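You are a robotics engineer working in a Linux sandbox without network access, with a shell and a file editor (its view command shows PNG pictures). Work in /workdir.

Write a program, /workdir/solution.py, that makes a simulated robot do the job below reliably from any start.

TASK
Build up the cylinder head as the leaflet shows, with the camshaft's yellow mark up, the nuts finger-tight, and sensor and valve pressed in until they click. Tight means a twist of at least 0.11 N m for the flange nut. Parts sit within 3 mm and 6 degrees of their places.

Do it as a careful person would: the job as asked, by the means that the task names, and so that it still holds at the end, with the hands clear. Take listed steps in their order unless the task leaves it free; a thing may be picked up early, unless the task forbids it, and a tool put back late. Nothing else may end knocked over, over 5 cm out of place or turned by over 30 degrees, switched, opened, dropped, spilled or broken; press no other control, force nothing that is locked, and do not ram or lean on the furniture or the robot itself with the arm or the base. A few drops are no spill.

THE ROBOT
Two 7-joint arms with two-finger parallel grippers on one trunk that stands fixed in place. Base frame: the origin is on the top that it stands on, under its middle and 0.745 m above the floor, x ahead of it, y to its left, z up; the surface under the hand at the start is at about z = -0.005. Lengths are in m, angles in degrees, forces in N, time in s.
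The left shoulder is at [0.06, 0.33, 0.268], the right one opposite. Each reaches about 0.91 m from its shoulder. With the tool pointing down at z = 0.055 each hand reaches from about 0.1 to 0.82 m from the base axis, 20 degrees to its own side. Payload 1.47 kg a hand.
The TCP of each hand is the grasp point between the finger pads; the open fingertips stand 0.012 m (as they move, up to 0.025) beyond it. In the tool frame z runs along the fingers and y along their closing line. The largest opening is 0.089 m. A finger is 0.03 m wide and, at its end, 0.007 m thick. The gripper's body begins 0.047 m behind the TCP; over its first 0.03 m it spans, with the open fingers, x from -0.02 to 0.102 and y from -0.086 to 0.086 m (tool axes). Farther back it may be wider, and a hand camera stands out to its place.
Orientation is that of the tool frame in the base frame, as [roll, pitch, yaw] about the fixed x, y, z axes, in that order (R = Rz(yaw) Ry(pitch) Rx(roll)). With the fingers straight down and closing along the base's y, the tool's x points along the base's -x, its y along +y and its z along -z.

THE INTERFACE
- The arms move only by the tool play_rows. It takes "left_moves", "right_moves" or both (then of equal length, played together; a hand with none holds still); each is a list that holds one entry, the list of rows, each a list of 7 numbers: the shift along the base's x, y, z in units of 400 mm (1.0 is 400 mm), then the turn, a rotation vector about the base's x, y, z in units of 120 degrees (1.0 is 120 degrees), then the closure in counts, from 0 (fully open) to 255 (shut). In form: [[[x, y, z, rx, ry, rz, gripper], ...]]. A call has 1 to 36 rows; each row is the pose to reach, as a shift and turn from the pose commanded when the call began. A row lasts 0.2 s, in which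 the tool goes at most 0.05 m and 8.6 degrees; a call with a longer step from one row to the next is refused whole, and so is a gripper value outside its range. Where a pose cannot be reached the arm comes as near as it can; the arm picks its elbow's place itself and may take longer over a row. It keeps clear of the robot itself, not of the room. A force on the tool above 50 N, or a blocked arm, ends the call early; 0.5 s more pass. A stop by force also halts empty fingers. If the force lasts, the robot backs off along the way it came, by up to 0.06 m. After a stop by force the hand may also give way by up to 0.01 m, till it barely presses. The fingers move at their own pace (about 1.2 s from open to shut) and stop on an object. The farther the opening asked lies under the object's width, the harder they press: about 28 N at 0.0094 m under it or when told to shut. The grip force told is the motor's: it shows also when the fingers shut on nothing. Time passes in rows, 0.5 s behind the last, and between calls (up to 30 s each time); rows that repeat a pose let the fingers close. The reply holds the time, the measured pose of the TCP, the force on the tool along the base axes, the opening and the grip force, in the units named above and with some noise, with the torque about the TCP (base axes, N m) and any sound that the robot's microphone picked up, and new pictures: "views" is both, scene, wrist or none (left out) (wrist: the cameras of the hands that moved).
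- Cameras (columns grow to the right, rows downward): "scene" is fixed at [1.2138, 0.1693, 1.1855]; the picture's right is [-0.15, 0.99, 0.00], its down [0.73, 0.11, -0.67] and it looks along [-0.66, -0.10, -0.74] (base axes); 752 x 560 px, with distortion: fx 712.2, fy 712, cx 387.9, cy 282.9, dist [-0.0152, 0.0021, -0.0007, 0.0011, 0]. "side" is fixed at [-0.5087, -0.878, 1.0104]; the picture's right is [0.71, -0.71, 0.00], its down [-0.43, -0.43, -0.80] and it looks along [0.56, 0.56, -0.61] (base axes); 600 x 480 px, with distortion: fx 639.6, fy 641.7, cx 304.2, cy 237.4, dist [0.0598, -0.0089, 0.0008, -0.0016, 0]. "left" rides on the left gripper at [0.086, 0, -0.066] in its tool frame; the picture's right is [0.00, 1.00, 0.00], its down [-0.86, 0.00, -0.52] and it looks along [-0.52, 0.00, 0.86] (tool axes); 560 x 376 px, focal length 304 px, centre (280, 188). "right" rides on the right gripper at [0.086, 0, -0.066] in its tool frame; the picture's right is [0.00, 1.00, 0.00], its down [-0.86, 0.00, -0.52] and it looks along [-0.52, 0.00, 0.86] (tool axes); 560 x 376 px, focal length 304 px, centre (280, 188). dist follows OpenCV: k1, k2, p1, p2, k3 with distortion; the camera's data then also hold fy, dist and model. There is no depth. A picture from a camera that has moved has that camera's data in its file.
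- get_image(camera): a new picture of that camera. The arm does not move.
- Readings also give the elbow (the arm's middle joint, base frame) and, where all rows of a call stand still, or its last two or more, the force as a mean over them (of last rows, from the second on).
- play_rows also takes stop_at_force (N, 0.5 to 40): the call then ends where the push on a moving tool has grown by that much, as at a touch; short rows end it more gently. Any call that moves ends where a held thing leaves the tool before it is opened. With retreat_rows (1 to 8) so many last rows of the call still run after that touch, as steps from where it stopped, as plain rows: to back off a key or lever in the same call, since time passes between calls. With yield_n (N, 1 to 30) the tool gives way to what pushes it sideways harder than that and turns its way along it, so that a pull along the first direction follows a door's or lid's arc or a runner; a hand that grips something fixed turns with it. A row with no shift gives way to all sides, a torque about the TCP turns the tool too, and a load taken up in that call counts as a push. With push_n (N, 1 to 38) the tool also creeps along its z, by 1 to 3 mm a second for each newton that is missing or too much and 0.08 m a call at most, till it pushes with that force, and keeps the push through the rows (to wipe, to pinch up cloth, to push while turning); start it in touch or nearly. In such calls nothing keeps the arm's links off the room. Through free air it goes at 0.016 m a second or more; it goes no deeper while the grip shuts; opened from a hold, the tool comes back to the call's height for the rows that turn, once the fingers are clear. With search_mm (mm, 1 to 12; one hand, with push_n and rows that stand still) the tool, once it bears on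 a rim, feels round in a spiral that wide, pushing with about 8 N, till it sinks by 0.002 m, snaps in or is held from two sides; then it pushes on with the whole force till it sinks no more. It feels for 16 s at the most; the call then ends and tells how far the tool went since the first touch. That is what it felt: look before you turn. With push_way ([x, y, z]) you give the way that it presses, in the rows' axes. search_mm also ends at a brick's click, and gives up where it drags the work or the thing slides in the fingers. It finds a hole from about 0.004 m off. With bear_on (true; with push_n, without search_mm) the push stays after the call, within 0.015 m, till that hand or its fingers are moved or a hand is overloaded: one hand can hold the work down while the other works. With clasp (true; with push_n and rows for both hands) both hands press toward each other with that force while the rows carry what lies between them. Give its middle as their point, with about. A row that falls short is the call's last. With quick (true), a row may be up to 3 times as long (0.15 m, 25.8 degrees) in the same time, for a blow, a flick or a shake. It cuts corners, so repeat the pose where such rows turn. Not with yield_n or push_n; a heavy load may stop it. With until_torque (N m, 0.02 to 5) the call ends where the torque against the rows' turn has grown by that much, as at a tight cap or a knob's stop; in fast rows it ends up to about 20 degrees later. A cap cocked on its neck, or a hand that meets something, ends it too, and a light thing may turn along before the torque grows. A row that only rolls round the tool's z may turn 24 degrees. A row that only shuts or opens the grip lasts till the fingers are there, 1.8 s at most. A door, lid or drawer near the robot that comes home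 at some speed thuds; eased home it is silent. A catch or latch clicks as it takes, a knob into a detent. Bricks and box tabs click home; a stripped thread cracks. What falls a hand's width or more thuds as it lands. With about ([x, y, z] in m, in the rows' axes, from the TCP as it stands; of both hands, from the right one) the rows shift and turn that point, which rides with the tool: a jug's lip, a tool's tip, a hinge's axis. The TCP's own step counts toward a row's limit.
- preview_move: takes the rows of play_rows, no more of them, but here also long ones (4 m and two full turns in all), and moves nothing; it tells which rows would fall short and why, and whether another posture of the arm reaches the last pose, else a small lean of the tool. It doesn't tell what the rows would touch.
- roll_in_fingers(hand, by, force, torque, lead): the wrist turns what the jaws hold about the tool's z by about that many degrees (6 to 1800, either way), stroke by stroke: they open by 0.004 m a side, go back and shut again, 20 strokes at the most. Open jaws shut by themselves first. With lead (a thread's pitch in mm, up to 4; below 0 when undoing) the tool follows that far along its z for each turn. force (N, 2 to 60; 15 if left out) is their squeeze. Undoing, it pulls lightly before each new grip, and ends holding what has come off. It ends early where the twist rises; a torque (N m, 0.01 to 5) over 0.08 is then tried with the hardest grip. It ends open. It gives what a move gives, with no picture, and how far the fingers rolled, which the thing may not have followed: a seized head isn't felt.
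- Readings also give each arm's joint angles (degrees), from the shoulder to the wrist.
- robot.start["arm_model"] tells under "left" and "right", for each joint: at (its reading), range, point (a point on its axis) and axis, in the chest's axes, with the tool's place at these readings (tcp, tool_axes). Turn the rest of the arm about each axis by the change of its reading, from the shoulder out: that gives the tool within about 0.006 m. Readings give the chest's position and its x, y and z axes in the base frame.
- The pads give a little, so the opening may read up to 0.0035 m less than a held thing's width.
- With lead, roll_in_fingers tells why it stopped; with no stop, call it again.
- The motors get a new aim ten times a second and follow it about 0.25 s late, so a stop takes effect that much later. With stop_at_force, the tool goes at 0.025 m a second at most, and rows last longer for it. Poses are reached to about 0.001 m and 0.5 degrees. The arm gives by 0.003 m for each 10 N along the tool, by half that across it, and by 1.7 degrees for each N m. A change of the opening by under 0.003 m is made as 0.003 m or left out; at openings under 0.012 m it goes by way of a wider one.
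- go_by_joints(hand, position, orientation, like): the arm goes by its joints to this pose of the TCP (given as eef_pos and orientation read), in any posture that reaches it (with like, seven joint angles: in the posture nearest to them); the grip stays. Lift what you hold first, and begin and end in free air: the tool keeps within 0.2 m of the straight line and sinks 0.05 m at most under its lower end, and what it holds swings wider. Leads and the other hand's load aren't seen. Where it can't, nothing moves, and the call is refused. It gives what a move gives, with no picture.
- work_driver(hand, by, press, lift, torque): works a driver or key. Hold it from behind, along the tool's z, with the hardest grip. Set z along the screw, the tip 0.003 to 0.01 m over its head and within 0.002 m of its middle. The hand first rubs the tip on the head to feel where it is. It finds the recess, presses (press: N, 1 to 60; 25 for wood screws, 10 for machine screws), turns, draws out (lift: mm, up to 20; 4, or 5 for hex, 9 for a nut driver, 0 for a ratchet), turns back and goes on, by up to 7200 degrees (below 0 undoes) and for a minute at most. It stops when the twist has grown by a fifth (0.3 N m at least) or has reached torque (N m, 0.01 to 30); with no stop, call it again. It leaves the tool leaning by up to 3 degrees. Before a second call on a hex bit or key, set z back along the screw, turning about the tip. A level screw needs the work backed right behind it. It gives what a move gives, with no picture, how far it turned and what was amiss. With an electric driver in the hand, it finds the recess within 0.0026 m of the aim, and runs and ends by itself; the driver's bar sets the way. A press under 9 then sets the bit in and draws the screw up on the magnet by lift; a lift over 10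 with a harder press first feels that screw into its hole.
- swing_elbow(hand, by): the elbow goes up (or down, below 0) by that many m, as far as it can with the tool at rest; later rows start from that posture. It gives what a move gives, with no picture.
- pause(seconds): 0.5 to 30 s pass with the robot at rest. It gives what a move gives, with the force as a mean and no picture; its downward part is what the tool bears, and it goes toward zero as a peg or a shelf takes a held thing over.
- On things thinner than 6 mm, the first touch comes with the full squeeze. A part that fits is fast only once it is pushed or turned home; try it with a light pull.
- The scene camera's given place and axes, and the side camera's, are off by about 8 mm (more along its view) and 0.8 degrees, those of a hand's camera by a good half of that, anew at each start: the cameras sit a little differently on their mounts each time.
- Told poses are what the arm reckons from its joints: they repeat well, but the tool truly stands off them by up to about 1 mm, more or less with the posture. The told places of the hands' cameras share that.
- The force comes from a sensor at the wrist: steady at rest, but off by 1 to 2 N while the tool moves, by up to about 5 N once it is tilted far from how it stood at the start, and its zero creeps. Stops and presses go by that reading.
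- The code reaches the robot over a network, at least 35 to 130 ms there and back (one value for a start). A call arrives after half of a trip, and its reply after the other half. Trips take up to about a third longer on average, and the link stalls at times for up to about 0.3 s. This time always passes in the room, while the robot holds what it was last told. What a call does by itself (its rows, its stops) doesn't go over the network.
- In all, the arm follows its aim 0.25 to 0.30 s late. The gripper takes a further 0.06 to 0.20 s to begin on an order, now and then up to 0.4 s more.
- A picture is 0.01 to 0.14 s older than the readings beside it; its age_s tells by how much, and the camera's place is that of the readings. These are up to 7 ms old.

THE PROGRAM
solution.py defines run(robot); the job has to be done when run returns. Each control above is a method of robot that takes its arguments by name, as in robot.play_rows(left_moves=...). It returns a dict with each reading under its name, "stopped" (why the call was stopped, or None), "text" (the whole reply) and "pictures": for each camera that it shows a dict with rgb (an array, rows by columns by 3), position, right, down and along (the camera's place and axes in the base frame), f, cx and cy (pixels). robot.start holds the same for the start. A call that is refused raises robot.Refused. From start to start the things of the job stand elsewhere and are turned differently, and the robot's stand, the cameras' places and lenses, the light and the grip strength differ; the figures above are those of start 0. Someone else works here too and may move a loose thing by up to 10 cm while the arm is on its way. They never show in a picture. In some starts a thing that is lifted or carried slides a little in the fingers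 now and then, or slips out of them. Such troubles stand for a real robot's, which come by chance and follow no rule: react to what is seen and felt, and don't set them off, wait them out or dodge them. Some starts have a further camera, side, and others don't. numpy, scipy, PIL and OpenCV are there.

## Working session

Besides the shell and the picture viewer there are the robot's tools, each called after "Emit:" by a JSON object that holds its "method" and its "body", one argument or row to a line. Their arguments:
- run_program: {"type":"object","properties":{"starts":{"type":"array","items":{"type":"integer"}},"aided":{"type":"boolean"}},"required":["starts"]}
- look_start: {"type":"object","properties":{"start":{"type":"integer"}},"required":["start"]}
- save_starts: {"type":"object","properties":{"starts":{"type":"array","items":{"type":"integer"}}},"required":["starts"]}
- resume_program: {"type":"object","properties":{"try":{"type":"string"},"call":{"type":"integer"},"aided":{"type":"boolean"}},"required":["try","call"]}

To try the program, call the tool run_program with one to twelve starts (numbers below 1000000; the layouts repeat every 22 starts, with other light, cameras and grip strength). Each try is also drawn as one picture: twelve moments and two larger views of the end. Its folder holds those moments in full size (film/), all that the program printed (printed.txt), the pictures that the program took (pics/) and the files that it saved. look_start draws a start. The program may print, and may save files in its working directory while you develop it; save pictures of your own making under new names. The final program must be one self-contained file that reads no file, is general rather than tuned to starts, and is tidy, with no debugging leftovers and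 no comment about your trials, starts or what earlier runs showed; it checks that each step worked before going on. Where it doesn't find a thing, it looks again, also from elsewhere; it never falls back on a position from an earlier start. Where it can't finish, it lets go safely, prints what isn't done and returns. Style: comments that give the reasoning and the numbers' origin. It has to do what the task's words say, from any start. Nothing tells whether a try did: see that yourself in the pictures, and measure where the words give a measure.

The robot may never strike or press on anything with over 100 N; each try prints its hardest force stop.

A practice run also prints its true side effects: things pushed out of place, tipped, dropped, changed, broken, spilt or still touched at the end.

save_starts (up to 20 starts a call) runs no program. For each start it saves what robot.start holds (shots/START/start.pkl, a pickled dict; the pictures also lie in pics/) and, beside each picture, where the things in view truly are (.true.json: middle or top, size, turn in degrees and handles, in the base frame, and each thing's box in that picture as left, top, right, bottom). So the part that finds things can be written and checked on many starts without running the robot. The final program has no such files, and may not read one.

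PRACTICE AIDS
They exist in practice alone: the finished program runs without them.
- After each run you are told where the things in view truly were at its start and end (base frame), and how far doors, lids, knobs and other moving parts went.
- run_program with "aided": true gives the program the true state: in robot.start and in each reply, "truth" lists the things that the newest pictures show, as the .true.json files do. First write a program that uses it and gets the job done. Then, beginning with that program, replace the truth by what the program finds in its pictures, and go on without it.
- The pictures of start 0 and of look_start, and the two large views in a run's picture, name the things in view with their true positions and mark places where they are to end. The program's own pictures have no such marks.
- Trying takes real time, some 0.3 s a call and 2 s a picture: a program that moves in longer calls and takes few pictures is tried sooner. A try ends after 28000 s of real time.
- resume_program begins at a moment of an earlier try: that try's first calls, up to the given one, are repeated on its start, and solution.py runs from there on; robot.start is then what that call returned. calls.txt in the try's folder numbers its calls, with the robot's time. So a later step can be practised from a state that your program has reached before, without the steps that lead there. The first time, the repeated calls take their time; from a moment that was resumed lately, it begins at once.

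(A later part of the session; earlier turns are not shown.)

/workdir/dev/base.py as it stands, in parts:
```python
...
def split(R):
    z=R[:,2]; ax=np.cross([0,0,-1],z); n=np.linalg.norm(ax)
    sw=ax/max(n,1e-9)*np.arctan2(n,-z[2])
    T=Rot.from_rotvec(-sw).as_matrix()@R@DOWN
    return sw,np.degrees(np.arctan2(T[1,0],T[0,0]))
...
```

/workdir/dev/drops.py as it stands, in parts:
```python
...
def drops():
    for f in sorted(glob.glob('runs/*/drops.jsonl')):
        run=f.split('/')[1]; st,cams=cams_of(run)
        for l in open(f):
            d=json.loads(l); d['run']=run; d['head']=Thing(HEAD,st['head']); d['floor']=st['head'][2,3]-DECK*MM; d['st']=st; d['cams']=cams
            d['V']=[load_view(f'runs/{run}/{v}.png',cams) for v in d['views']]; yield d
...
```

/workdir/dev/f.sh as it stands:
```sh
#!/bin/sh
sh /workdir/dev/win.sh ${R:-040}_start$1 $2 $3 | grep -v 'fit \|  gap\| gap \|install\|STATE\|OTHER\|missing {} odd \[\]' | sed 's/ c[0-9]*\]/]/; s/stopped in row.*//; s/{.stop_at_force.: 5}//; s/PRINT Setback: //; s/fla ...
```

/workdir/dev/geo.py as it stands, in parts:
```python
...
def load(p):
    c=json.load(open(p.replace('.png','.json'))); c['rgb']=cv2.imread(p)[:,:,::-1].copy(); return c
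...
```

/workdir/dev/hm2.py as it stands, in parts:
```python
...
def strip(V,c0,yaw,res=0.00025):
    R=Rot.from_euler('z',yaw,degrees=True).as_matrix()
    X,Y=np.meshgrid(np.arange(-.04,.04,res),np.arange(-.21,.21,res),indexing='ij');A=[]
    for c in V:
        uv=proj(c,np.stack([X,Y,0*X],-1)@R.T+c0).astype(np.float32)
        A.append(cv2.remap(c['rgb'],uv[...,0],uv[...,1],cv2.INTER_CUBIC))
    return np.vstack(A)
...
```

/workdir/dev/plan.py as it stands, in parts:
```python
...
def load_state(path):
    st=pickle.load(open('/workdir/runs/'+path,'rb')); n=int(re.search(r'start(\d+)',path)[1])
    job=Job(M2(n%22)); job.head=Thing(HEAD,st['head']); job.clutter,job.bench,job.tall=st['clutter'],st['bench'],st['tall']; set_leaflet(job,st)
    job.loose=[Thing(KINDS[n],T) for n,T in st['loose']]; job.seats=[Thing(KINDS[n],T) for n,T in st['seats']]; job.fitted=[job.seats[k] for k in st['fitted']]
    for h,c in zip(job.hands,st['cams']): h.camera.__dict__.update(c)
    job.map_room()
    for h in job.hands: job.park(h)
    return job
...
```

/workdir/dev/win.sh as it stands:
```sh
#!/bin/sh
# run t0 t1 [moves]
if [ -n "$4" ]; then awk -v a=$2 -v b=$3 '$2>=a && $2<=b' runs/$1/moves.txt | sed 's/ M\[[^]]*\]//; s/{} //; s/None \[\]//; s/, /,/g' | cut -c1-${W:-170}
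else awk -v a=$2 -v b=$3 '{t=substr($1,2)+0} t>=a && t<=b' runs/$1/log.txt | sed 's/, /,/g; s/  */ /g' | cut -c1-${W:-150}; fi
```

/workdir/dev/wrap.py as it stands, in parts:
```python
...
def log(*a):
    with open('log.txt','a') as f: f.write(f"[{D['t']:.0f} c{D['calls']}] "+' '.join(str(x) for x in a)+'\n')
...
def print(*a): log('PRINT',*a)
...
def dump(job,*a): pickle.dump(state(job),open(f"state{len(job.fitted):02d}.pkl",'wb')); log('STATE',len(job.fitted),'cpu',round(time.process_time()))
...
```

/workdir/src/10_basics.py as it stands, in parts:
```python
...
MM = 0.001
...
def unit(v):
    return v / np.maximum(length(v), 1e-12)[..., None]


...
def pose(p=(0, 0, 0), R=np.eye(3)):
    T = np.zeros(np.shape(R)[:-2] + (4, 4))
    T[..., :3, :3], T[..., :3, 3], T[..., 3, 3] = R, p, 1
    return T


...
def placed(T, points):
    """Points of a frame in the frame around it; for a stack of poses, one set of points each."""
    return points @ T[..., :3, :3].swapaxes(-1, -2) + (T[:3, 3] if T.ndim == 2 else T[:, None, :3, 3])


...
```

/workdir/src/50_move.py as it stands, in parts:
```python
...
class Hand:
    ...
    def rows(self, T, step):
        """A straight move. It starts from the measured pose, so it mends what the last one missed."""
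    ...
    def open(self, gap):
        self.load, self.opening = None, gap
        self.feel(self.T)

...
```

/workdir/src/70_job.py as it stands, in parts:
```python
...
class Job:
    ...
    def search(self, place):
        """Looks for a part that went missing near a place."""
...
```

```bash
cd /workdir; cat > dev/t31.py <<'E'
exec(open('dev/drops.py').read()); import builtins; print=builtins.print
from scipy.optimize import least_squares
job=load_state('041_start127/state07.pkl'); H={h.side:h for h in job.hands}
def parse(l):
    p,o=(eval(re.search(k+r'(\[.*?\])',l)[1]) for k in (' p',' o')); return p,o,float(re.search(r' g([\d.]+)',l)[1])
toT=lambda p,o:pose(np.array(p)*MM,Rot.from_euler('xyz',o,degrees=True).as_matrix())
B,A=[],[]
for r in sorted(glob.glob('runs/0[34]*')):
    try: M=open(r+'/moves.txt').read().strip().split('\n'); L=open(r+'/log.txt').read()
    except Exception: continue
    by={}
    for l in M:
        try: p,o,g=parse(l)
        except Exception: continue
        if math.hypot(p[0]-60,abs(p[1])-330)<150 and p[2]<230: by[int(l.split()[0])]=(toT(p,o),g,r[5:]); A.append(by[int(l.split()[0])])
    for c in {int(m[1]) for m in re.finditer(r'c(\d+)\].*refused.*from (\[.*\]) to (\[.*\])',L) if abs(np.array(eval(m[2]))-eval(m[3])).max()<=1}:
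        if c in by: B.append(by[c])
print(len(A),len(B))
TA,TB=(np.array([x[0] for x in S]) for S in (A,B))
def gap(Ts,S):
    P=placed(Ts,np.r_[S[:,:3],S[:,:3]*[1,-1,1]]*MM)*1e3; return (np.hypot(P[...,0]-60,abs(P[...,1])-330)-46-28-np.r_[S[:,3],S[:,3]]).min(1)
cur=np.array([(14,16,23,0),(-14,16,23,0),(0,45,-45,25),(0,0,-45,25)],float)
print('now',gap(TB,cur).round(),np.sort(gap(TA,cur))[:8].round())
for S0 in ([(0,0,10,20)],[(0,30,10,10)],[(0,20,10,15),(0,40,-30,25)],[(0,0,10,20),(0,45,-10,15)]):
    S0=np.array(S0,float); mk=lambda x:np.c_[np.zeros(len(S0)),x.reshape(-1,3)]
    r=least_squares(lambda x:np.r_[gap(TB,mk(x))-1,np.minimum(gap(TA,mk(x))+2,0)*.3,(x-S0[:,1:].ravel())*.02],S0[:,1:].ravel(),loss='soft_l1'); S=mk(r.x)
    print(S.round(1).tolist(),round(r.cost,1),gap(TB,S).round(),np.sort(gap(TA,S))[:8].round())
for (T,g,r),e in zip(B,gap(TB,S)):
    n=unit(np.array([.06-T[0,3],.33*np.sign(T[1,3])-T[1,3],0])); print(r,(T[:3,:3].T@n).round(2),round(math.hypot(T[0,3]-.06,abs(T[1,3])-.33)*1e3),round(T[2,3]*1e3),g,round(e))
pickle.dump((A,B),open('/tmp/AB.pkl','wb'))
E
timeout 200 python dev/t31.py | cut -c1-230
```

```text
1348 96
now [12. -2. -3. 15. 15. -1. -2. -5. -6. -6. -5. -6. -5. -6. -6. -6.  4. -6. -6. -6.  2. -6. -7. -7. 12. 15.  2.  1.  1.  1.  0.  0.  0.  0. -0. -0. -0. -0. -0. -2. -1. -1.
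 -1. -1. -0. -0. -0. -1. -0. -1. -2. 14. -3. -3. -5. -6. -5. 11. 13. 22.  4.  7.  7.  7.  7.  7.  7.  7.  5.  4.  7.  6.  6.  6.  7.  6.  7. 13.  8. 12. 12. 12. 17. 13.
  8.  8. 13. 14. 14.  3.  3.  2.  2.  2.  1.  6.] [-7. -7. -7. -7. -7. -7. -7. -7.]
[[0.0, 23.9, -6.7, 27.2]] 264.8 [ 1.  2.  1. 11. 11.  3.  0. -2. -3. -3. -3. -3. -2. -4. -4. -3. -0. -3. -3. -3. -2. -2. -3. -3.  5. 11.  3.  3.  2.  3.  3.  3.  3.  3.  2.  3.  2.  2.  2.  1.  2.  3.
  3.  3.  3.  3.  3.  2.  2.  2.  1. 10. -4. -2. -6. -6. -4. 15. 16. 13.  3.  2.  2.  2. -2.  1.  1.  1. -4. -6.  1. -0. -0. -0. -0. -3. -2.  4. -1.  4.  3.  3. 10.  6.
 -0.  0.  6.  6.  5.  7.  7.  6.  6.  5.  4.  1.] [-8. -8. -8. -6. -6. -6. -6. -6.]
[[0.0, 23.9, -6.7, 27.2]] 264.7 [ 1.  2.  1. 11. 11.  3.  0. -2. -3. -3. -3. -3. -2. -4. -4. -3. -0. -3. -3. -3. -2. -2. -3. -3.  5. 11.  3.  3.  2.  3.  3.  3.  3.  3.  2.  3.  2.  2.  2.  1.  2.  3.
  3.  3.  3.  3.  3.  2.  2.  2.  1. 10. -4. -2. -6. -6. -4. 15. 16. 13.  3.  2.  2.  2. -2.  1.  1.  1. -4. -6.  1. -0. -0. -0. -0. -3. -2.  4. -1.  4.  3.  3. 10.  6.
 -0.  0.  6.  6.  5.  7.  7.  6.  6.  5.  4.  1.] [-8. -8. -8. -6. -6. -6. -6. -6.]
[[0.0, 24.0, -0.8, 23.5], [0.0, 52.3, -47.1, 33.7]] 248.9 [ 1.  2.  1. 12. 11.  3.  1. -2. -3. -3. -3. -3. -2. -4. -4. -3.  0. -3. -3. -3. -1. -2. -3. -4.  5.  5.  3.  2.  2.  2.  3.  3.  3.  2.  2.  2.  2.  2.  2.  1.  1.  2.
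  2.  2.  2.  2.  2.  2.  2.  2.  1.  4. -4. -2. -6. -6. -5. 15. 16. 14.  3.  2.  2.  2. -1.  1.  1.  1. -3. -5.  1. -0. -0.  0. -0. -3. -1.  5. -1.  5.  4.  4.  7.  4.
  1.  1.  4.  7.  4.  7.  7.  6.  6.  5.  4.  1.] [-11. -11. -10.  -8.  -8.  -8.  -8.  -8.]
[[0.0, 19.2, 75.3, -26.2], [0.0, 38.7, -15.0, 26.7]] 231.6 [-3. -1. -1. 11. 11.  3.  7. -3. -1. -1. -1. -2. -2. -2. -2. -2.  2. -3. -3. -3.  1. -2. -3. -3.  3.  7.  4.  4.  4.  4.  2.  2.  2.  2.  2.  2.  2.  2.  2.  1.  1.  1.
  1.  1.  1.  1.  1.  3.  5.  4.  3.  6. -0.  0. -1. -1. -3. 14. 16. 12.  6.  3.  2.  2. -3.  1.  1.  1. -6. -7.  1.  0.  0. -0. -1. -5. -2.  3. -2.  3.  2.  2.  7.  3.
 -1. -1.  3.  5.  2.  5.  5.  5.  4.  4.  3.  1.] [-8. -7. -7. -7. -7. -7. -7. -7.]
037_start23 [-0.4  -0.73  0.55] 115 84 0.0 -3
037_start23 [-0.72 -0.06  0.69] 97 141 0.038 -1
037_start23 [-0.72 -0.05  0.69] 96 178 0.038 -1
037_start23 [-0.65  0.5   0.57] 119 85 0.0 11
037_start23 [-0.64  0.52  0.57] 119 84 0.0 11
037_start23 [-0.76 -0.06  0.65] 98 125 0.038 3
037_start25 [-0.81 -0.11  0.57] 97 104 0.0415 7
037_start25 [-0.74  0.15  0.66] 96 189 0.0415 -3
037_start25 [-0.77 -0.05  0.64] 92 106 0.0415 -1
037_start25 [-0.77 -0.06  0.64] 93 104 0.0415 -1
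037_start25 [-0.75  0.24  0.61] 97 105 0.0415 -1
037_start25 [-0.76  0.2   0.62] 95 104 0.0415 -2
037_start25 [-0.75  0.16  0.64] 95 186 0.0415 -2
037_start25 [-0.76  0.19  0.62] 95 104 0.0415 -2
037_start25 [-0.76  0.19  0.62] 95 104 0.0415 -2
037_start25 [-0.76  0.19  0.63] 95 110 0.0415 -2
037_start25 [-0.73 -0.49  0.47] 107 104 0.0415 2
037_start25 [-0.74  0.19  0.64] 96 131 0.0415 -3
037_start25 [-0.74  0.19  0.64] 95 132 0.0415 -3
037_start25 [-0.74  0.19  0.64] 96 133 0.0415 -3
037_start25 [-0.75 -0.46  0.48] 104 104 0.0415 1
037_start25 [-0.75  0.05  0.66] 93 102 0.0415 -2
037_start25 [-0.75  0.11  0.65] 93 132 0.0415 -3
037_start25 [-0.75  0.16  0.64] 94 116 0.0415 -3
037_start26 [-0.52  0.63  0.57] 116 106 0.0 3
037_start27 [-0.71  0.66  0.25] 125 111 0.0252 7
037_start27 [-0.72  0.32  0.62] 105 159 0.0249 4
037_start27 [-0.72  0.32  0.62] 104 159 0.0249 4
037_start27 [-0.72  0.32  0.62] 104 158 0.0249 4
037_start27 [-0.72  0.32  0.62] 104 158 0.0249 4
037_start27 [-0.73  0.23  0.64] 102 146 0.0249 2
037_start27 [-0.73  0.24  0.64] 103 146 0.0249 2
037_start27 [-0.73  0.24  0.64] 103 146 0.0249 2
037_start27 [-0.73  0.23  0.64] 102 144 0.0249 2
037_start27 [-0.73  0.23  0.64] 102 142 0.0249 2
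037_start27 [-0.74  0.21  0.64] 102 147 0.0249 2
037_start27 [-0.74  0.21  0.64] 101 147 0.0249 2
037_start27 [-0.74  0.21  0.64] 101 146 0.0249 2
037_start27 [-0.75  0.19  0.64] 101 154 0.0249 2
037_start27 [-0.74  0.2   0.64] 100 147 0.02 1
037_start27 [-0.74  0.19  0.64] 100 146 0.02 1
037_start27 [-0.73  0.19  0.65] 101 144 0.02 1
037_start27 [-0.73  0.19  0.65] 101 144 0.02 1
037_start27 [-0.73  0.18  0.65] 101 144 0.02 1
037_start27 [-0.73  0.21  0.65] 102 158 0.02 1
037_start27 [-0.72  0.22  0.66] 102 155 0.02 1
037_start27 [-0.72  0.22  0.66] 102 155 0.02 1
037_start27 [-0.78  0.13  0.62] 99 135 0.0249 3
037_start27 [-0.79  0.15  0.6 ] 100 132 0.0249 5
037_start27 [-0.78  0.16  0.61] 100 115 0.0249 4
037_start27 [-0.78  0.16  0.61] 99 116 0.0249 3
037_start27 [-0.7   0.67  0.25] 124 110 0.0252 6
037_start38 [-0.68 -0.43  0.6 ] 101 95 0.078 0
037_start38 [-0.71 -0.36  0.61] 101 95 0.078 0
037_start38 [-0.72 -0.39  0.57] 98 98 0.078 -1
037_start38 [-0.72 -0.38  0.58] 98 98 0.078 -1
037_start38 [-0.69 -0.37  0.62] 99 98 0.078 -3
040_start67 [-0.75 -0.1   0.66] 112 62 0.0147 14
040_start67 [-0.75 -0.06  0.66] 112 62 0.0147 16
040_start67 [-0.56  0.68  0.48] 126 54 0.0147 12
041_start127 [-0.67 -0.46  0.58] 108 128 0.0376 6
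041_start127 [-0.62 -0.59  0.53] 111 114 0.0376 3
041_start127 [-0.61 -0.59  0.52] 111 114 0.0376 2
041_start127 [-0.61 -0.59  0.52] 111 114 0.0376 2
041_start127 [-0.77  0.56  0.3 ] 108 116 0.038 -3
041_start127 [-0.6  -0.61  0.52] 111 132 0.0376 1
041_start127 [-0.6  -0.61  0.52] 111 134 0.0376 1
041_start127 [-0.6  -0.61  0.52] 111 136 0.0376 1
041_start127 [-0.76  0.58  0.3 ] 106 113 0.038 -6
041_start127 [-0.75  0.59  0.3 ] 105 112 0.038 -7
041_start127 [-0.6  -0.62  0.52] 111 131 0.0376 1
041_start127 [-0.6  -0.61  0.52] 110 129 0.0376 0
041_start127 [-0.6  -0.61  0.52] 110 129 0.0376 0
041_start127 [-0.59 -0.63  0.51] 110 175 0.0376 0
041_start127 [-0.58 -0.64  0.5 ] 111 174 0.0376 -1
041_start127 [-0.73  0.61  0.29] 109 112 0.038 -5
041_start127 [-0.72  0.59  0.38] 109 112 0.038 -2
041_start127 [-0.71  0.6   0.38] 115 108 0.038 3
041_start127 [-0.79  0.55  0.28] 109 112 0.038 -2
041_start127 [-0.71  0.59  0.37] 114 109 0.0328 3
041_start127 [-0.72  0.59  0.38] 114 108 0.0328 2
041_start127 [-0.72  0.59  0.38] 114 108 0.0328 2
041_start127 [-0.75  0.61  0.27] 122 113 0.038 7
041_start127 [-0.75  0.61  0.27] 118 111 0.038 3
041_start127 [-0.71  0.59  0.39] 110 112 0.0328 -1
041_start127 [-0.71  0.59  0.39] 110 110 0.0328 -1
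041_start127 [-0.74  0.61  0.28] 118 110 0.038 3
041_start127 [-0.7   0.59  0.39] 117 108 0.0328 5
041_start127 [-0.73  0.61  0.31] 116 110 0.038 2
041_start127 [-0.73 -0.02  0.68] 101 111 0.0376 5
041_start127 [-0.73 -0.02  0.68] 101 108 0.0376 5
041_start127 [-0.74  0.08  0.67] 102 106 0.0376 5
041_start127 [-0.74  0.09  0.67] 102 106 0.0376 4
041_start127 [-0.73  0.21  0.65] 104 144 0.0376 4
041_start127 [-0.73  0.21  0.65] 103 147 0.0376 3
041_start127 [-0.58 -0.61  0.55] 110 106 0.0324 1
```

```bash
cd /workdir; cat > /tmp/t32.py <<'E'
exec(open('dev/drops.py').read()); import builtins; print=builtins.print
A,B=pickle.load(open('/tmp/AB.pkl','rb'))
def gap(Ts,S):
    P=placed(Ts,np.r_[S[:,:3],S[:,:3]*[1,-1,1]]*MM)*1e3; return (np.hypot(P[...,0]-60,abs(P[...,1])-330)-46-28-np.r_[S[:,3],S[:,3]]).min(-1)
cur=np.array([(14,16,23,0),(-14,16,23,0),(0,45,-45,25),(0,0,-45,25)],float); new=np.r_[cur,[(0,24,-5,26),(0,0,-5,26)]]
def show(T,r,x=''):
    n=unit(np.array([.06-T[0,3],.33*np.sign(T[1,3])-T[1,3],0])); print(x,r,(T[:3,:3].T@n).round(2),round(math.hypot(T[0,3]-.06,abs(T[1,3])-.33)*1e3),'z',round(T[2,3]*1e3),'cur',round(gap(T,cur)),'new',round(gap(T,new)))
seen=set()
for T,g,r in A:
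    k=(r,round(T[0,3]*30),round(T[1,3]*30))
    if T[2,3]<.045 and gap(T,new)<16 and k not in seen: seen.add(k); show(T,r,'ok ')
for r in sorted(glob.glob('runs/0[34]*')):
    try: M={l.split()[0]:l for l in open(r+'/moves.txt')}; L=open(r+'/log.txt').read()
    except Exception: continue
    for m in re.finditer(r"c(\d+)\].*preview.*\(row (\d+): the arm would meet the robot's body; short by ([\d.]+)",L):
        l=M.get(str(int(m[1])-1))
        if not l: continue
        p,o=(eval(re.search(k+r'(\[.*?\])',l)[1]) for k in (' p',' o')); T=pose(np.array(p)*MM,Rot.from_euler('xyz',o,degrees=True).as_matrix())
        if gap(T,new)<30: show(T,r[5:],f'short row {m[2]} {m[3]}')
E
timeout 200 python /tmp/t32.py | cut -c1-130
```

```text
ok  037_start23 [0.42 0.9  0.06] 147 z 22 cur 13 new 13
ok  037_start23 [0.41 0.91 0.06] 148 z 22 cur 13 new 13
ok  037_start23 [-0.5   0.73  0.47] 110 z 24 cur 7 new -4
ok  037_start25 [-0.84 -0.07  0.53] 97 z 27 cur 0 new 0
ok  037_start33 [-0.94  0.25  0.22] 116 z 22 cur 21 new 14
ok  037_start37 [-0.84  0.05  0.54] 107 z 27 cur 9 new 9
ok  038_start25 [-0.85 -0.07  0.52] 98 z 30 cur 0 new 0
ok  040_start59 [-0.77  0.04  0.63] 110 z 27 cur 11 new 11
ok  040_start67 [-0.42 -0.9   0.09] 146 z 22 cur 14 new 14
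ok  040_start67 [-0.41 -0.91  0.09] 148 z 22 cur 15 new 15
ok  040_start67 [-0.73 -0.23  0.65] 112 z 23 cur 9 new 9
ok  041_start123 [-0.61  0.79  0.  ] 142 z 38 cur 11 new 11
ok  041_start130 [-0.92 -0.36  0.15] 122 z 15 cur 21 new 16
short row 1 0.005 040_start39 [-0.77 -0.01  0.64] 100 z 106 cur 2 new 2
short row 1 0.005 041_start127 [-0.76  0.2   0.62] 107 z 105 cur 5 new 5
short row 1 0.004 041_start127 [-0.73 -0.24  0.64] 107 z 105 cur 5 new 5
```

```bash
cd /workdir; python - <<'E'
import re,glob,math
for r in ('037_start25','040_start39','040_start59','040_start67','037_start37'):
    n=0
    for l in open(f'runs/{r}/moves.txt'):
        p=eval(re.search(r' p(\[.*?\])',l)[1]); d=math.hypot(p[0]-60,abs(p[1])-330)
        if d<120 and p[2]<115 and 'stop_at_force' in l and n<4: n+=1; print(r,l.split()[3],round(d),p,re.search(r' o(\[.*?\])',l)[1],re.search(r' J(\[.*?\])',l)[1])
import collections
c=collections.Counter()
for f in glob.glob('runs/0[34]*/moves.txt'):
    for l in open(f):
        m=re.search(r' J(\[.*?\])',l)
        if m and eval(m[1])[3]>=163: c[(eval(m[1])[3],l.split()[2][:4])]+=1
print(sorted(c.items()))
E
grep -h "preview" runs/041_start127/log.txt runs/040_start39/log.txt | cut -c1-260;  grep -h "preview" runs/0[34]*/log.txt | grep -o "(row [0-9]*: [^;]*" | sed 's/row [0-9]*//' | sort | uniq -c
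```

```text
037_start25 left 96 [75.0, 234.7, 102.2] [179.7, 41.0, -77.3] [82, -25, -4, 166, 0, 80, 2]
037_start25 left 98 [75.9, 233.8, 102.2] [179.9, 32.2, -77.0] [77, -37, 2, 171, 2, 78, 0]
037_start25 left 97 [75.6, 233.9, 26.8] [-179.9, 32.2, -76.9] [77, -18, 3, 175, 2, 55, 0]
037_start25 left 98 [75.9, 233.6, 33.3] [-179.9, 32.1, -76.9] [76, -20, 3, 175, 2, 57, 0]
040_start39 left 100 [157.2, 353.4, 105.5] [179.9, 40.0, 14.0] [-14, -26, 0, 166, 0, 80, 0]
040_start39 left 116 [173.3, 356.5, 105.2] [179.7, 39.3, 13.8] [-14, -23, 0, 163, 0, 79, 0]
040_start39 left 117 [173.9, 356.6, 30.3] [179.7, 39.5, 13.8] [-14, -5, 0, 165, 0, 60, 0]
040_start59 right 110 [154.9, -385.5, 102.9] [179.9, 39.1, -33.0] [-26, -24, -7, 164, -1, 79, 3]
040_start59 right 110 [154.7, -385.3, 26.7] [179.9, 39.3, -32.5] [-24, -6, -7, 167, 0, 58, 1]
040_start67 right 113 [18.5, -225.3, 98.2] [179.4, 41.5, 128.6] [117, -20, 5, 163, -4, 78, -5]
040_start67 right 112 [18.7, -226.3, 22.9] [-179.9, 41.7, 125.1] [114, -2, 5, 165, -4, 59, -2]
037_start37 right 108 [152.9, -384.6, 102.0] [179.8, 32.4, -33.5] [-31, -34, -1, 169, 0, 77, 2]
037_start37 right 107 [152.2, -384.1, 27.3] [179.8, 32.6, -33.4] [-63, -18, 36, 173, 14, 56, -9]
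037_start37 right 107 [151.7, -385.3, 32.7] [-179.6, 32.1, -32.5] [-62, -20, 35, 173, 14, 58, -11]
037_start37 right 107 [151.2, -385.0, 27.7] [-179.5, 32.1, -32.5] [-62, -18, 35, 173, 14, 56, -10]
[((163, 'go_b'), 97), ((163, 'play'), 275), ((164, 'go_b'), 154), ((164, 'play'), 351), ((165, 'go_b'), 117), ((165, 'paus'), 1), ((165, 'play'), 255), ((166, 'go_b'), 147), ((166, 'paus'), 1), ((166, 'play'), 295), ((167, 'go_b'), 121), ((167, 'paus'), 1), ((167, 'play'), 258), ((168, 'go_b'), 84), ((168, 'paus'), 2), ((168, 'play'), 238), ((169, 'go_b'), 32), ((169, 'play'), 133), ((170, 'go_b'), 57), ((170, 'paus'), 1), ((170, 'play'), 192), ((171, 'go_b'), 38), ((171, 'play'), 161), ((172, 'go_b'), 42), ((172, 'play'), 136), ((173, 'go_b'), 30), ((173, 'play'), 131), ((174, 'go_b'), 14), ((174, 'play'), 56), ((175, 'go_b'), 40), ((175, 'play'), 174), ((176, 'go_b'), 2), ((176, 'play'), 10), ((177, 'play'), 3), ((178, 'play'), 1), ((179, 'play'), 1), ((180, 'play'), 1)]
[689 c378]    preview left hand would fall short: row 1, 2, 3, 4, 5, 6, 7, 8, 9, 10, 11, 12, 13, 14, 15 (row 1: the arm would meet the robot's body; short by 0.005 m and 0.0 degrees; another posture of the arm reaches the last pose)
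[711 c385]    preview left hand would fall short: row 1, 2, 3, 4, 5, 6, 7, 8, 9, 10, 11, 12, 13, 14, 15 (row 1: the arm would meet the robot's body; short by 0.004 m and 0.0 degrees; another posture of the arm reaches the last pose)
[612 c335]    preview left hand would fall short: row 1, 2, 3, 4, 5, 6, 7, 8, 9, 10, 11, 12, 13, 14, 15, 16 (row 1: the arm would meet the robot's body; short by 0.005 m and 0.0 degrees; another posture of the arm reaches the last pose)
      3 (: the arm would meet the robot's body
```

```bash
cd /workdir; cat > /tmp/t33.py <<'E'
exec(open('/tmp/t32.py').read().split('seen=set()')[0]); seen=set(); rows=[]
for T,g,r in B:
    az=np.degrees(math.atan2(abs(T[1,3])-.33,T[0,3]-.06)); k=(r,round(az/8),round(gap(T,cur)/3))
    if k in seen: continue
    seen.add(k); n=unit(np.array([.06-T[0,3],.33*np.sign(T[1,3])-T[1,3],0])); rows.append((round(az),'L' if T[1,3]>0 else 'R',r[9:],'z',round(T[2,3]*1e3),'cur',round(gap(T,cur)),'new',round(gap(T,new)),(T[:3,:3].T@n).round(1).tolist()))
for r in sorted(rows): print(*r)
E
timeout 200 python /tmp/t33.py | cut -c1-130; python - <<'E'
import pickle,numpy as np
for n in (0,1,3,5,16,17):
    s=pickle.load(open(f'/workdir/shots/{n}/start.pkl','rb')); print(n,s['chest position'],s['arm_model']['left']['point'][:2])
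E
```

```text
-177 R 23 z 125 cur -1 new -1 [-0.8, -0.1, 0.7]
-177 R 23 z 141 cur -2 new -2 [-0.7, -0.1, 0.7]
-168 R 23 z 84 cur 12 new 2 [-0.4, -0.7, 0.6]
-167 R 67 z 54 cur 22 new 14 [-0.6, 0.7, 0.5]
-161 R 27 z 111 cur 15 new 12 [-0.7, 0.7, 0.3]
-141 R 27 z 159 cur 1 new 1 [-0.7, 0.3, 0.6]
-141 R 27 z 159 cur 2 new 2 [-0.7, 0.3, 0.6]
-136 R 27 z 146 cur 0 new 0 [-0.7, 0.2, 0.6]
-134 R 27 z 147 cur -2 new -2 [-0.7, 0.2, 0.6]
-131 R 27 z 116 cur -2 new -2 [-0.8, 0.2, 0.6]
-129 R 27 z 135 cur -1 new -1 [-0.8, 0.1, 0.6]
-119 R 67 z 62 cur 11 new 11 [-0.7, -0.1, 0.7]
-83 L 25 z 189 cur -5 new -5 [-0.7, 0.2, 0.7]
-76 L 25 z 104 cur 4 new 0 [-0.7, -0.5, 0.5]
-76 R 38 z 98 cur -5 new -5 [-0.7, -0.4, 0.6]
-74 L 25 z 104 cur -2 new -2 [-0.8, -0.1, 0.6]
-74 R 38 z 95 cur -3 new -4 [-0.7, -0.4, 0.6]
4 L 127 z 112 cur 8 new -1 [-0.8, 0.6, 0.3]
4 L 127 z 116 cur 7 new -2 [-0.8, 0.6, 0.3]
5 L 127 z 108 cur 14 new 6 [-0.7, 0.6, 0.4]
6 L 127 z 108 cur 13 new 5 [-0.7, 0.6, 0.4]
6 L 127 z 112 cur 4 new -5 [-0.8, 0.6, 0.3]
6 L 127 z 113 cur 17 new 10 [-0.7, 0.6, 0.3]
11 L 127 z 147 cur 1 new 1 [-0.7, 0.2, 0.6]
17 L 127 z 128 cur 4 new 3 [-0.7, -0.5, 0.6]
20 L 127 z 114 cur 7 new 2 [-0.6, -0.6, 0.5]
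20 L 127 z 132 cur 7 new 1 [-0.6, -0.6, 0.5]
162 L 23 z 85 cur 15 new 12 [-0.7, 0.5, 0.6]
167 L 26 z 106 cur 12 new 5 [-0.5, 0.6, 0.6]
0 [-0.0, 0.0001, 0.268] [[0.06, 0.33, 0.0], [0.06, 0.33, 0.0]]
1 [0.0001, -0.0001, 0.268] [[0.06, 0.33, 0.0], [0.06, 0.33, 0.0]]
3 [-0.0001, 0.0001, 0.2679] [[0.06, 0.33, 0.0], [0.06, 0.33, 0.0]]
5 [-0.0, 0.0, 0.268] [[0.06, 0.33, 0.0], [0.06, 0.33, 0.0]]
16 [-0.0001, 0.0001, 0.2681] [[0.06, 0.33, 0.0], [0.06, 0.33, 0.0]]
17 [0.0003, -0.0001, 0.2679] [[0.06, 0.33, 0.0], [0.06, 0.33, 0.0]]
```

```bash
cd /workdir; for s in 110 115 116 118 119 123 128 129 130 131; do awk '/install camshaft/{p=1} /install bearing/{p=0} p' runs/041_start$s/log.txt | grep "pick\|gap\|fit cam\|recog\|Setb" | awk -v s=$s 'BEGIN{printf "%s:",s} /pick/{printf "\n   lean %s w %s",$12,$14} /recog/{printf " mark %s",$NF} / gap /{printf " gap %s",$NF} /fit cam/{printf " [%s %s %s%s%s %s]",$5,$7,$11,$12,$13,$14} /Setb/{printf " SETBACK"} END{print ""}'; done; R=041 sh dev/f.sh 118 2780 2910; awk '$2>2795 && $2<2900' runs/041_start118/moves.txt | grep -v go_by | cut -d' ' -f2,4- | sed 's/ J\[.*\] \(None\|stopped\)/ \1/; s/M\[[^]]*\]//; s/, /,/g' | cut -c1-110 | awk 'NR%2==0' | head -70
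```

```text
110:
   lean 1 w 31.0 mark -2.1 [['v098'] 0.53 [0.4,2.1,-2.4] 0.2] gap 0.0305 [['v099'] 0.52 [-1.0,0.4,-2.3] 1.9] [['v100'] 0.64 [-0.5,0.4,0.0] 0.0]
115:
   lean 0 w 22.8 mark -1.1 [['v090'] 0.62 [0.3,0.6,-0.3] 0.1] gap 0.0225
   lean 0 w 31.0 mark -5.3 [['v092'] 0.47 [-0.1,-3.8,1.0] 3.5] gap 0.0303 [['v093'] 0.68 [0.0,1.1,0.1] 2.3] [['v094'] 0.69 [0.0,0.0,0.0] 0.0]
116:
   lean 4 w 31.0 mark 1.0 [['v075'] 0.48 [-0.8,-1.5,0.4] 3.0] gap 0.0302 [['v076'] 0.54 [0.0,-1.0,1.5] 3.1] [['v077'] 0.66 [-0.2,-0.6,0.0] 0.0]
118:
   lean 5 w 31.0 mark -0.5 [['v113'] 0.60 [-0.2,0.5,1.4] 0.2] gap 0.0304 [['v114'] 0.61 [0.0,0.1,2.2] 0.2] [['v115'] 0.59 [-0.0,0.2,0.0] 0.0]
119:
   lean 5 w 31.0 mark -1.3 [['v080'] 0.61 [-0.2,-0.0,0.0] 0.5] gap 0.0305 [['v081'] 0.53 [-1.1,0.8,0.3] 0.1] [['v082'] 0.65 [-0.8,-0.2,0.0] 0.0]
123:
   lean 10 w 22.8 mark -13.2 SETBACK
   lean 13 w 31.0 mark -5.2 [['v076'] 0.59 [0.5,-0.2,-0.1] 0.2] gap 0.0305 [['v077'] 0.24 [-1.1,-0.3,-1.5] 1.7] SETBACK
   lean 9 w 31.0 mark 3.6 [['v079'] 0.62 [0.3,0.7,0.6] 0.8] gap 0.0305 [['v080'] 0.21 [0.2,1.8,-2.9] 0.5] SETBACK
   lean 3 w 31.0 mark -3.1 [['v082'] 0.57 [-0.8,0.9,-1.3] 2.8] gap 0.0305 [['v083'] 0.62 [-0.7,-0.3,0.3] 3.2] [['v084'] 0.56 [0.3,-0.5,0.0] 0.0]
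128:
   lean 10 w 22.8 mark 0.8 [['v081'] 0.64 [0.2,-0.1,0.7] 0.6] gap 0.0228
   lean 5 w 31.0 mark 5.6 [['v083'] 0.85 [0.6,0.1,0.2] 0.3] gap 0.0304 [['v084'] 0.85 [0.0,0.5,0.7] 0.5] [['v085'] 0.65 [-0.7,3.5,0.0] 0.0] SETBACK
   lean 0 w 31.0 mark -0.7 [['v087'] 0.74 [-0.0,1.5,-2.9] 0.5] gap 0.0304 [['v088'] 0.76 [0.1,1.2,-2.4] 0.6] [['v089'] 0.59 [-0.3,0.8,0.0] 0.0]
129:
   lean 2 w 31.0 mark 4.3 [['v099'] 0.42 [-0.3,0.5,-2.5] 1.6] gap 0.0305 [['v100'] 0.49 [-0.4,-0.4,-5.0] 3.9] [['v101'] 0.70 [0.0,0.0,0.0] 0.0]
130:
   lean 20 w 22.8 mark -5.5 SETBACK
   lean 20 w 22.8 mark -4.1 [['v087'] 0.65 [-1.4,1.1,-1.7] 0.0] gap 0.0227
   lean 6 w 31.0 mark -13.9 SETBACK
   lean 0 w 22.8 mark 5.5 SETBACK
   lean -10 w 31.0 mark 6.9 [['v091'] 0.43 [-0.4,1.8,1.3] 0.3] gap 0.0308 [['v092'] 0.15 [-1.2,-0.9,-2.1] 0.4] SETBACK
   lean 0 w 31.0 mark -11.3 [['v094'] 0.61 [-0.7,-0.2,-5.0] 1.8] gap 0.0305 [['v095'] 0.56 [-0.5,-0.2,-4.4] 3.3] [['v096'] 0.66 [-0.6,0.3,0.0] 0.0]
131:
   lean 1 w 31.0 mark 1.5 [['v077'] 0.64 [-1.0,0.3,-1.8] 2.6] gap 0.0307 [['v078'] 0.51 [-1.2,-0.9,-3.2] 1.3] [['v079'] 0.59 [-0.3,0.1,0.0] 0.0]
[2780] play_rows  z 148.8 F [1.7,-1.9,-5.7] 
[2780] brought yaw -145 lean -55 off [-0.1,-0.6,11.5] J [64.0,13.0,13.0,125.0,-54.0,79.0,-38.0]
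[2805] play_rows  z 181.8 F [0.5,-0.4,-0.1] 
[2827] the valve did not click.
[2837] play_rows  z 180.4 F [0.3,0.3,0.5] 
[2859] the valve did not click.
[2872] play_rows  z 180.3 F [0.7,-0.1,0.4] 
[2901] PRINT The cylinder head is built up.
[2901] END cpu 237

2801.4 left {'stop_at_force': 5} p[333.9,7.8,198.5] o[180.0,0.0,-30.4] F[0.3,-0.2,-0.8]  g0.0 None []
2805.2 left {'stop_at_force': 5} p[333.9,7.6,181.8] o[-179.9,0.0,-29.9] F[0.5,-0.4,-0.1]  g0.0 stopped in row 
2806.9 left {} p[333.4,7.7,181.7] o[-179.9,-0.1,-29.9] F[0.6,0.6,4.3]  g0.0 None []
2808.4 left {} p[334.0,7.8,181.6] o[180.0,-0.1,-30.0] F[-0.5,0.5,7.5]  g0.0 None []
2810.0 left {} p[334.2,7.8,181.1] o[180.0,-0.2,-29.9] F[-0.5,1.0,10.2]  g0.0 None []
2811.6 left {} p[334.2,7.9,180.5] o[180.0,-0.3,-29.9] F[-0.5,2.6,13.9]  g0.0 None []
2813.2 left {} p[334.0,8.2,180.4] o[179.8,-0.4,-29.9] F[-1.7,1.7,16.9]  g0.0 None []
2814.9 left {} p[334.0,8.2,180.4] o[179.7,-0.6,-29.9] F[-1.6,0.8,21.0]  g0.0 None []
2816.5 left {} p[333.9,8.3,180.4] o[179.7,-0.8,-29.9] F[-0.5,1.0,24.1]  g0.0 None []
2818.1 left {} p[333.9,8.3,180.4] o[179.7,-0.9,-29.9] F[-0.5,2.8,29.1]  g0.0 None []
2819.6 left {} p[333.9,8.4,180.4] o[179.6,-1.0,-29.9] F[-2.0,2.2,32.5]  g0.0 None []
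2821.2 left {} p[333.8,8.5,180.5] o[179.5,-1.2,-29.9] F[-1.7,1.0,34.9]  g0.0 None []
2822.8 left {} p[333.8,8.5,180.5] o[179.5,-1.3,-29.9] F[-1.8,2.7,39.8]  g0.0 None []
2825.5 left {} p[333.1,9.3,180.4] o[-179.9,0.1,-29.9] F[0.4,0.2,0.3]  g0.0 None []
2827.7 left {} p[333.1,9.0,255.3] o[-180.0,0.0,-29.9] F[0.6,-0.1,-0.6]  g0.0 None []
2833.7 left {} p[333.7,7.9,199.5] o[179.9,0.0,45.0] F[0.4,-0.2,-0.4]  g0.0 None []
2837.4 left {} p[333.7,7.8,180.3] o[179.9,0.0,45.0] F[-0.1,0.5,2.1]  g0.0 None []
2839.0 left {} p[333.7,7.8,180.3] o[179.9,0.0,45.0] F[-1.4,2.3,6.4]  g0.0 None []
2840.6 left {} p[333.6,7.9,180.3] o[179.7,0.1,45.0] F[-1.6,1.6,10.5]  g0.0 None []
2842.1 left {} p[333.6,7.9,180.3] o[179.5,0.0,45.0] F[-0.9,2.4,13.3]  g0.0 None []
2843.8 left {} p[333.5,8.0,180.3] o[179.3,0.1,45.0] F[-0.8,1.5,17.7]  g0.0 None []
2845.4 left {} p[333.5,8.0,180.3] o[179.2,0.1,45.0] F[-2.3,3.1,21.5]  g0.0 None []
2846.9 left {} p[333.5,8.1,180.3] o[179.2,0.1,45.0] F[-1.7,1.6,23.8]  g0.0 None []
2848.5 left {} p[333.4,8.1,180.2] o[179.0,0.1,45.0] F[-1.7,2.9,28.8]  g0.0 None []
2850.1 left {} p[333.4,8.2,180.2] o[178.8,0.1,45.0] F[-1.2,1.7,31.3]  g0.0 None []
2851.6 left {} p[333.3,8.2,180.2] o[178.6,0.1,45.0] F[-1.5,3.5,36.4]  g0.0 None []
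2853.2 left {} p[333.2,8.3,180.2] o[178.4,0.1,45.0] F[-1.2,2.4,38.9]  g0.0 None []
2854.8 left {} p[333.4,8.4,180.3] o[178.1,0.2,45.0] F[-0.7,1.3,41.3]  g0.0 None []
2857.7 left {} p[333.9,8.7,180.5] o[-179.8,0.1,45.0] F[0.7,0.3,0.6]  g0.0 None []
2859.8 left {} p[333.7,8.4,255.1] o[-179.8,0.1,45.0] F[0.6,-0.3,-0.5]  g0.0 None []
2868.8 left {} p[333.3,7.4,199.4] o[180.0,-0.1,179.9] F[0.6,-0.5,-0.1]  g0.0 None []
2872.6 left {} p[334.1,7.4,180.2] o[-180.0,0.1,-179.8] F[-0.1,0.5,2.2]  g0.0 None []
2874.3 left {} p[334.1,7.4,180.2] o[-179.9,0.2,-179.8] F[0.7,1.3,5.1]  g0.0 None []
2875.8 left {} p[334.1,7.5,180.2] o[-179.7,0.2,-179.8] F[-1.6,1.8,10.2]  g0.0 None []
2877.4 left {} p[334.0,7.6,180.2] o[-179.6,0.3,-179.8] F[-0.7,2.2,13.0]  g0.0 None []
2879.0 left {} p[334.0,7.6,180.2] o[-179.4,0.4,-179.8] F[-0.4,1.4,17.3]  g0.0 None []
2880.6 left {} p[334.0,7.6,180.2] o[-179.4,0.4,-179.8] F[-1.9,3.1,21.4]  g0.0 None []
2882.1 left {} p[333.9,7.8,180.2] o[-179.1,0.6,-179.8] F[-0.1,1.9,25.1]  g0.0 None []
2883.7 left {} p[333.9,7.8,180.2] o[-178.9,0.7,-179.8] F[-1.6,1.3,28.3]  g0.0 None []
2885.2 left {} p[333.8,7.9,180.2] o[-178.8,0.8,-179.8] F[-0.9,2.2,31.2]  g0.0 None []
2886.8 left {} p[334.0,8.0,180.4] o[-178.6,0.9,-179.8] F[-1.4,1.8,35.9]  g0.0 None []
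2888.4 left {} p[333.9,8.0,180.4] o[-178.5,1.0,-179.8] F[-0.6,2.3,38.7]  g0.0 None []
2889.9 left {} p[333.9,8.1,180.4] o[-178.3,1.1,-179.8] F[0.0,1.1,40.8]  g0.0 None []
2892.8 left {} p[333.3,8.9,180.3] o[180.0,0.1,-179.8] F[0.2,0.5,0.7]  g0.0 None []
```

```bash
cd /workdir; for f in runs/03[4-7]_*/moves.txt runs/04*/moves.txt; do grep -B1 "heard: snap" $f | grep -v "heard: snap\|^--" | sed 's/.* F\[\([^]]*\)\].*/\1/' | awk -v F=${f:14:3} 'BEGIN{printf "%s:",F} {printf " %s",$3} END{printf "  "}'; done; echo; grep -B3 "heard: snap" runs/041_start118/moves.txt | cut -c1-170; python dev/show.py 2>&1 | head -1; sed -n 1,12p dev/show.py
```

```text
12/: 19.1 26.7  14/: 12.9  18/:  9/m:  0/m:  1/m:  10/:  11/:  13/:  17/:  2/m:  20/:  3/m:  4/m:  7/m:  8/m:  22/:  23/:  24/:  25/:  26/:  27/:  28/:  29/:  32/:  33/:  37/:  38/:  22/: 20.7  23/: -0.4 15.0  24/: 21.9  25/: 16.6  26/: 13.8 22.8  27/: 20.7 20.8  28/:  29/:  32/: 21.0 -1.2  33/:  37/: 19.6  38/:  30/:  31/: 13.3  34/: 20.8 19.6  35/: 32.5 33.8  36/:  39/:  40/:  41/:  42/:  43/: 25.7  59/: 20.0  67/: 15.8 21.0  110: 2.1 22.0  115: 17.0 22.7  116: 11.0 13.1  118: 11.3 -0.6  119: 21.7 36.1  123: 24.1 30.4  125:  127:  128: 23.2 13.8  129: 19.6 5.5  130: 18.9 15.5  131: 23.4 34.7  
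1077 2667.5 play_rows left {} p[305.7, 157.2, 141.2] o[-179.6, 45.3, -129.4] F[0.7, 1.4, 11.7] M[0.42, -0.07, 0.2] g0.022 J[64, -12, -1, 151, -44, 70, -39] None []
1078 2668.3 play_rows left {} p[305.7, 157.3, 140.8] o[-179.5, 45.3, -129.4] F[-0.5, 0.6, 13.6] M[0.4, -0.05, 0.2] g0.022 J[64, -12, -1, 151, -44, 70, -39] None []
1079 2669.1 play_rows left {} p[305.4, 157.0, 138.8] o[-179.3, 45.3, -129.3] F[1.7, -0.2, 11.3] M[0.33, -0.09, 0.15] g0.022 J[64, -12, -1, 151, -44, 69, -39] None []
1080 2669.9 play_rows left {} p[305.5, 157.2, 137.9] o[-179.3, 45.2, -129.3] F[1.9, -0.3, 11.3] M[0.33, -0.1, 0.14] g0.022 J[64, -12, -1, 152, -45, 69, -39] None ['heard:
--
1170 2798.6 go_by_joints left {} p[333.3, 8.0, 253.6] o[180.0, -0.1, -29.7] F[0.3, -0.3, -0.6] M[0.06, 0.05, 0.0] g0.0 J[47, -10, 2, 123, 0, 66, 20] None []
1172 2801.4 play_rows left {'stop_at_force': 5} p[333.9, 7.8, 198.5] o[180.0, 0.0, -30.4] F[0.3, -0.2, -0.8] M[0.04, 0.04, 0.01] g0.0 J[47, -7, 3, 130, 0, 57, 19] None []
1173 2802.2 play_rows left {} p[333.9, 7.8, 198.7] o[180.0, 0.0, -29.9] F[0.5, -0.1, -0.6] M[0.02, 0.08, 0.01] g0.0 J[47, -7, 3, 130, 0, 57, 20] None []
1175 2805.2 play_rows left {'stop_at_force': 5} p[333.9, 7.6, 181.8] o[-179.9, 0.0, -29.9] F[0.5, -0.4, -0.1] M[0.03, 0.04, 0.01] g0.0 J[47, -6, 3, 131, 0, 54, 20] stoppe
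Traceback (most recent call last):
# show.py RUN:view[:x,y,z(mm)[:half]] ...
exec(open('dev/drops.py').read()); ims=[]
for a in ARGS:
    run,n,*r=a.split(':'); run=run if '_' in run else '040_start'+run; st,cams=cams_of(run); v=load_view(f'runs/{run}/v{int(n):03d}.png',cams); im=v.rgb[:,:,::-1].copy()
    if r:
        u=v.project(np.array(eval(r[0]))/1e3); h=int(r[1]) if r[1:] else 70; im=cv2.resize(cv2.getRectSubPix(im,(2*h,2*h),tuple(map(float,u))),(280,280),interpolation=cv2.INTER_CUBIC); cv2.circle(im,(140,140),2,(0,0,255),-1)
    else: im=cv2.resize(im,(420,280),interpolation=cv2.INTER_AREA)
    cv2.putText(im,f'{run[9:]}:{n}',(3,14),0,.5,(0,255,255)); ims.append(im)
rows=[[]]
for im in ims:
    if sum(i.shape[1] for i in rows[-1])+im.shape[1]>1270: rows.append([])
    rows[-1].append(im)
```

```bash
cd /workdir; c(){ cut -d' ' -f1,2,4- | sed 's/ J\[[^]]*\]//; s/, /,/g; s/stopped in row.*\[/STOP [/' | cut -c1-150; }; grep -B9 -A1 "heard: snap" runs/041_start118/moves.txt | tail -3 | c; echo; awk '$2>2779 && $2<2797' runs/041_start118/moves.txt | c | awk 'NR%2'; for r in 037_start23 037_start32 041_start110; do echo $r; grep -B1 "heard: snap" runs/$r/moves.txt | c; grep "install \(sensor\|valve\)" runs/$r/log.txt | uniq -f2; done;  grep "install valve" runs/041_start118/log.txt | head -1
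```

```text
1173 2802.2 left {} p[333.9,7.8,198.7] o[180.0,0.0,-29.9] F[0.5,-0.1,-0.6] M[0.02,0.08,0.01] g0.0 None []
1175 2805.2 left {'stop_at_force': 5} p[333.9,7.6,181.8] o[-179.9,0.0,-29.9] F[0.5,-0.4,-0.1] M[0.03,0.04,0.01] g0.0 STOP ['heard: snap']
1176 2806.0 left {} p[333.5,7.8,181.7] o[180.0,-0.1,-29.9] F[1.9,-0.2,1.4] M[0.04,0.04,0.01] g0.0 None []

1151 2779.8 left {'stop_at_force': 5} p[318.7,-3.3,148.8] o[-179.4,55.0,-144.3] F[1.7,-1.9,-5.7] M[0.01,0.12,0.16] g0.0268 STOP []
1153 2781.4 left {} p[318.4,-3.3,149.0] o[-179.1,55.3,-144.0] F[2.9,-1.3,0.9] M[0.08,-0.02,0.14] g0.0268 None []
1155 2782.9 left {} p[318.4,-3.2,146.4] o[-179.2,55.3,-144.2] F[1.9,-2.1,2.4] M[0.12,0.0,0.19] g0.0268 None []
1157 2784.5 left {} p[318.5,-3.2,144.8] o[-179.1,55.3,-144.2] F[1.8,-2.4,3.1] M[0.15,-0.01,0.22] g0.0268 None []
1159 2786.1 left {} p[318.5,-3.2,144.0] o[-179.2,55.5,-144.2] F[0.7,-0.7,6.7] M[0.23,-0.08,0.21] g0.0268 None []
1161 2787.6 left {} p[318.1,-3.5,143.1] o[-178.9,55.7,-143.8] F[2.4,-0.8,9.9] M[0.25,-0.18,0.18] g0.0268 None []
1163 2789.2 left {} p[318.2,-3.2,142.4] o[-178.7,55.7,-143.7] F[1.4,-1.0,13.3] M[0.28,-0.19,0.2] g0.0268 None []
1165 2791.0 left {} p[318.2,-3.2,139.9] o[-179.0,55.2,-144.1] F[5.6,-4.6,-5.5] M[-0.05,-0.1,0.11] g0.0268 None []
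1168 2794.6 left {} p[317.5,-2.6,216.5] o[-179.9,55.2,-144.6] F[1.4,-1.0,-0.7] M[0.14,0.04,0.19] g0.034 None []
037_start23
1398 2787.5 left {} p[338.1,155.0,188.4] o[-179.8,0.1,59.9] F[1.3,0.1,-0.4] M[-0.02,0.18,0.0] g0.0 None []
1400 2790.7 left {'stop_at_force': 5} p[339.8,153.9,170.0] o[-179.8,0.1,59.9] F[1.1,0.0,0.0] M[-0.02,0.16,0.0] g0.0 STOP ['heard: snap']
--
1536 2982.5 left {} p[301.3,-8.0,141.9] o[-179.0,55.9,174.6] F[2.1,-0.1,15.0] M[0.03,-0.3,0.07] g0.0264 None []
1537 2983.3 left {} p[301.3,-7.8,138.1] o[-179.0,55.8,174.5] F[4.1,-2.4,10.3] M[-0.01,-0.19,0.03] g0.0264 None ['heard: snap']
[2725 c1350] install valve [338.5, 154.6, 120.6]
[2811 c1426] install sensor [319.7, -10.3, 125.8]
037_start32
1118 2402.4 left {} p[347.2,246.8,142.1] o[-179.4,46.0,-140.7] F[0.7,2.8,21.0] M[0.22,-0.24,0.0] g0.0216 None []
1119 2403.2 left {} p[347.0,247.2,138.8] o[-179.2,45.8,-140.9] F[4.2,2.4,15.9] M[0.17,-0.27,-0.05] g0.0216 None ['heard: snap']
--
1165 2462.7 left {} p[346.2,94.9,199.7] o[179.7,0.3,29.9] F[1.9,1.9,-1.2] M[-0.25,0.29,-0.01] g0.0 None []
1167 2465.8 left {'stop_at_force': 5} p[346.5,94.5,182.8] o[-179.9,-0.1,29.9] F[1.1,2.1,-0.1] M[-0.23,0.3,0.0] g0.0 STOP ['heard: snap']
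[2269 c1045] install valve [364.0, 259.7, 122.1]
[2407 c1123] install sensor [346.5, 94.7, 127.3]
041_start110
1041 2522.3 right {} p[266.9,81.9,172.4] o[179.6,-0.1,30.0] F[-0.2,0.4,2.1] M[-0.1,-0.01,0.03] g0.0 None []
1042 2523.1 right {} p[267.1,81.9,172.4] o[179.7,-0.1,30.1] F[-1.5,0.4,4.3] M[-0.1,0.04,0.02] g0.0 None ['heard: snap']
--
1099 2598.0 left {} p[244.0,-92.8,146.3] o[-179.1,45.7,-151.7] F[-0.5,2.2,22.0] M[0.15,-0.32,0.0] g0.0269 None []
1100 2598.7 left {} p[244.1,-92.8,142.1] o[-179.3,45.5,-152.0] F[0.8,-0.6,16.2] M[0.13,-0.25,-0.01] g0.0269 None ['heard: snap']
[2371 c945] install sensor [267.6, 81.0, 122.9]
[2525 c1045] install valve [260.2, -84.8, 128.1]
[2674 c1084] install valve [333.7, 7.9, 125.9]
```

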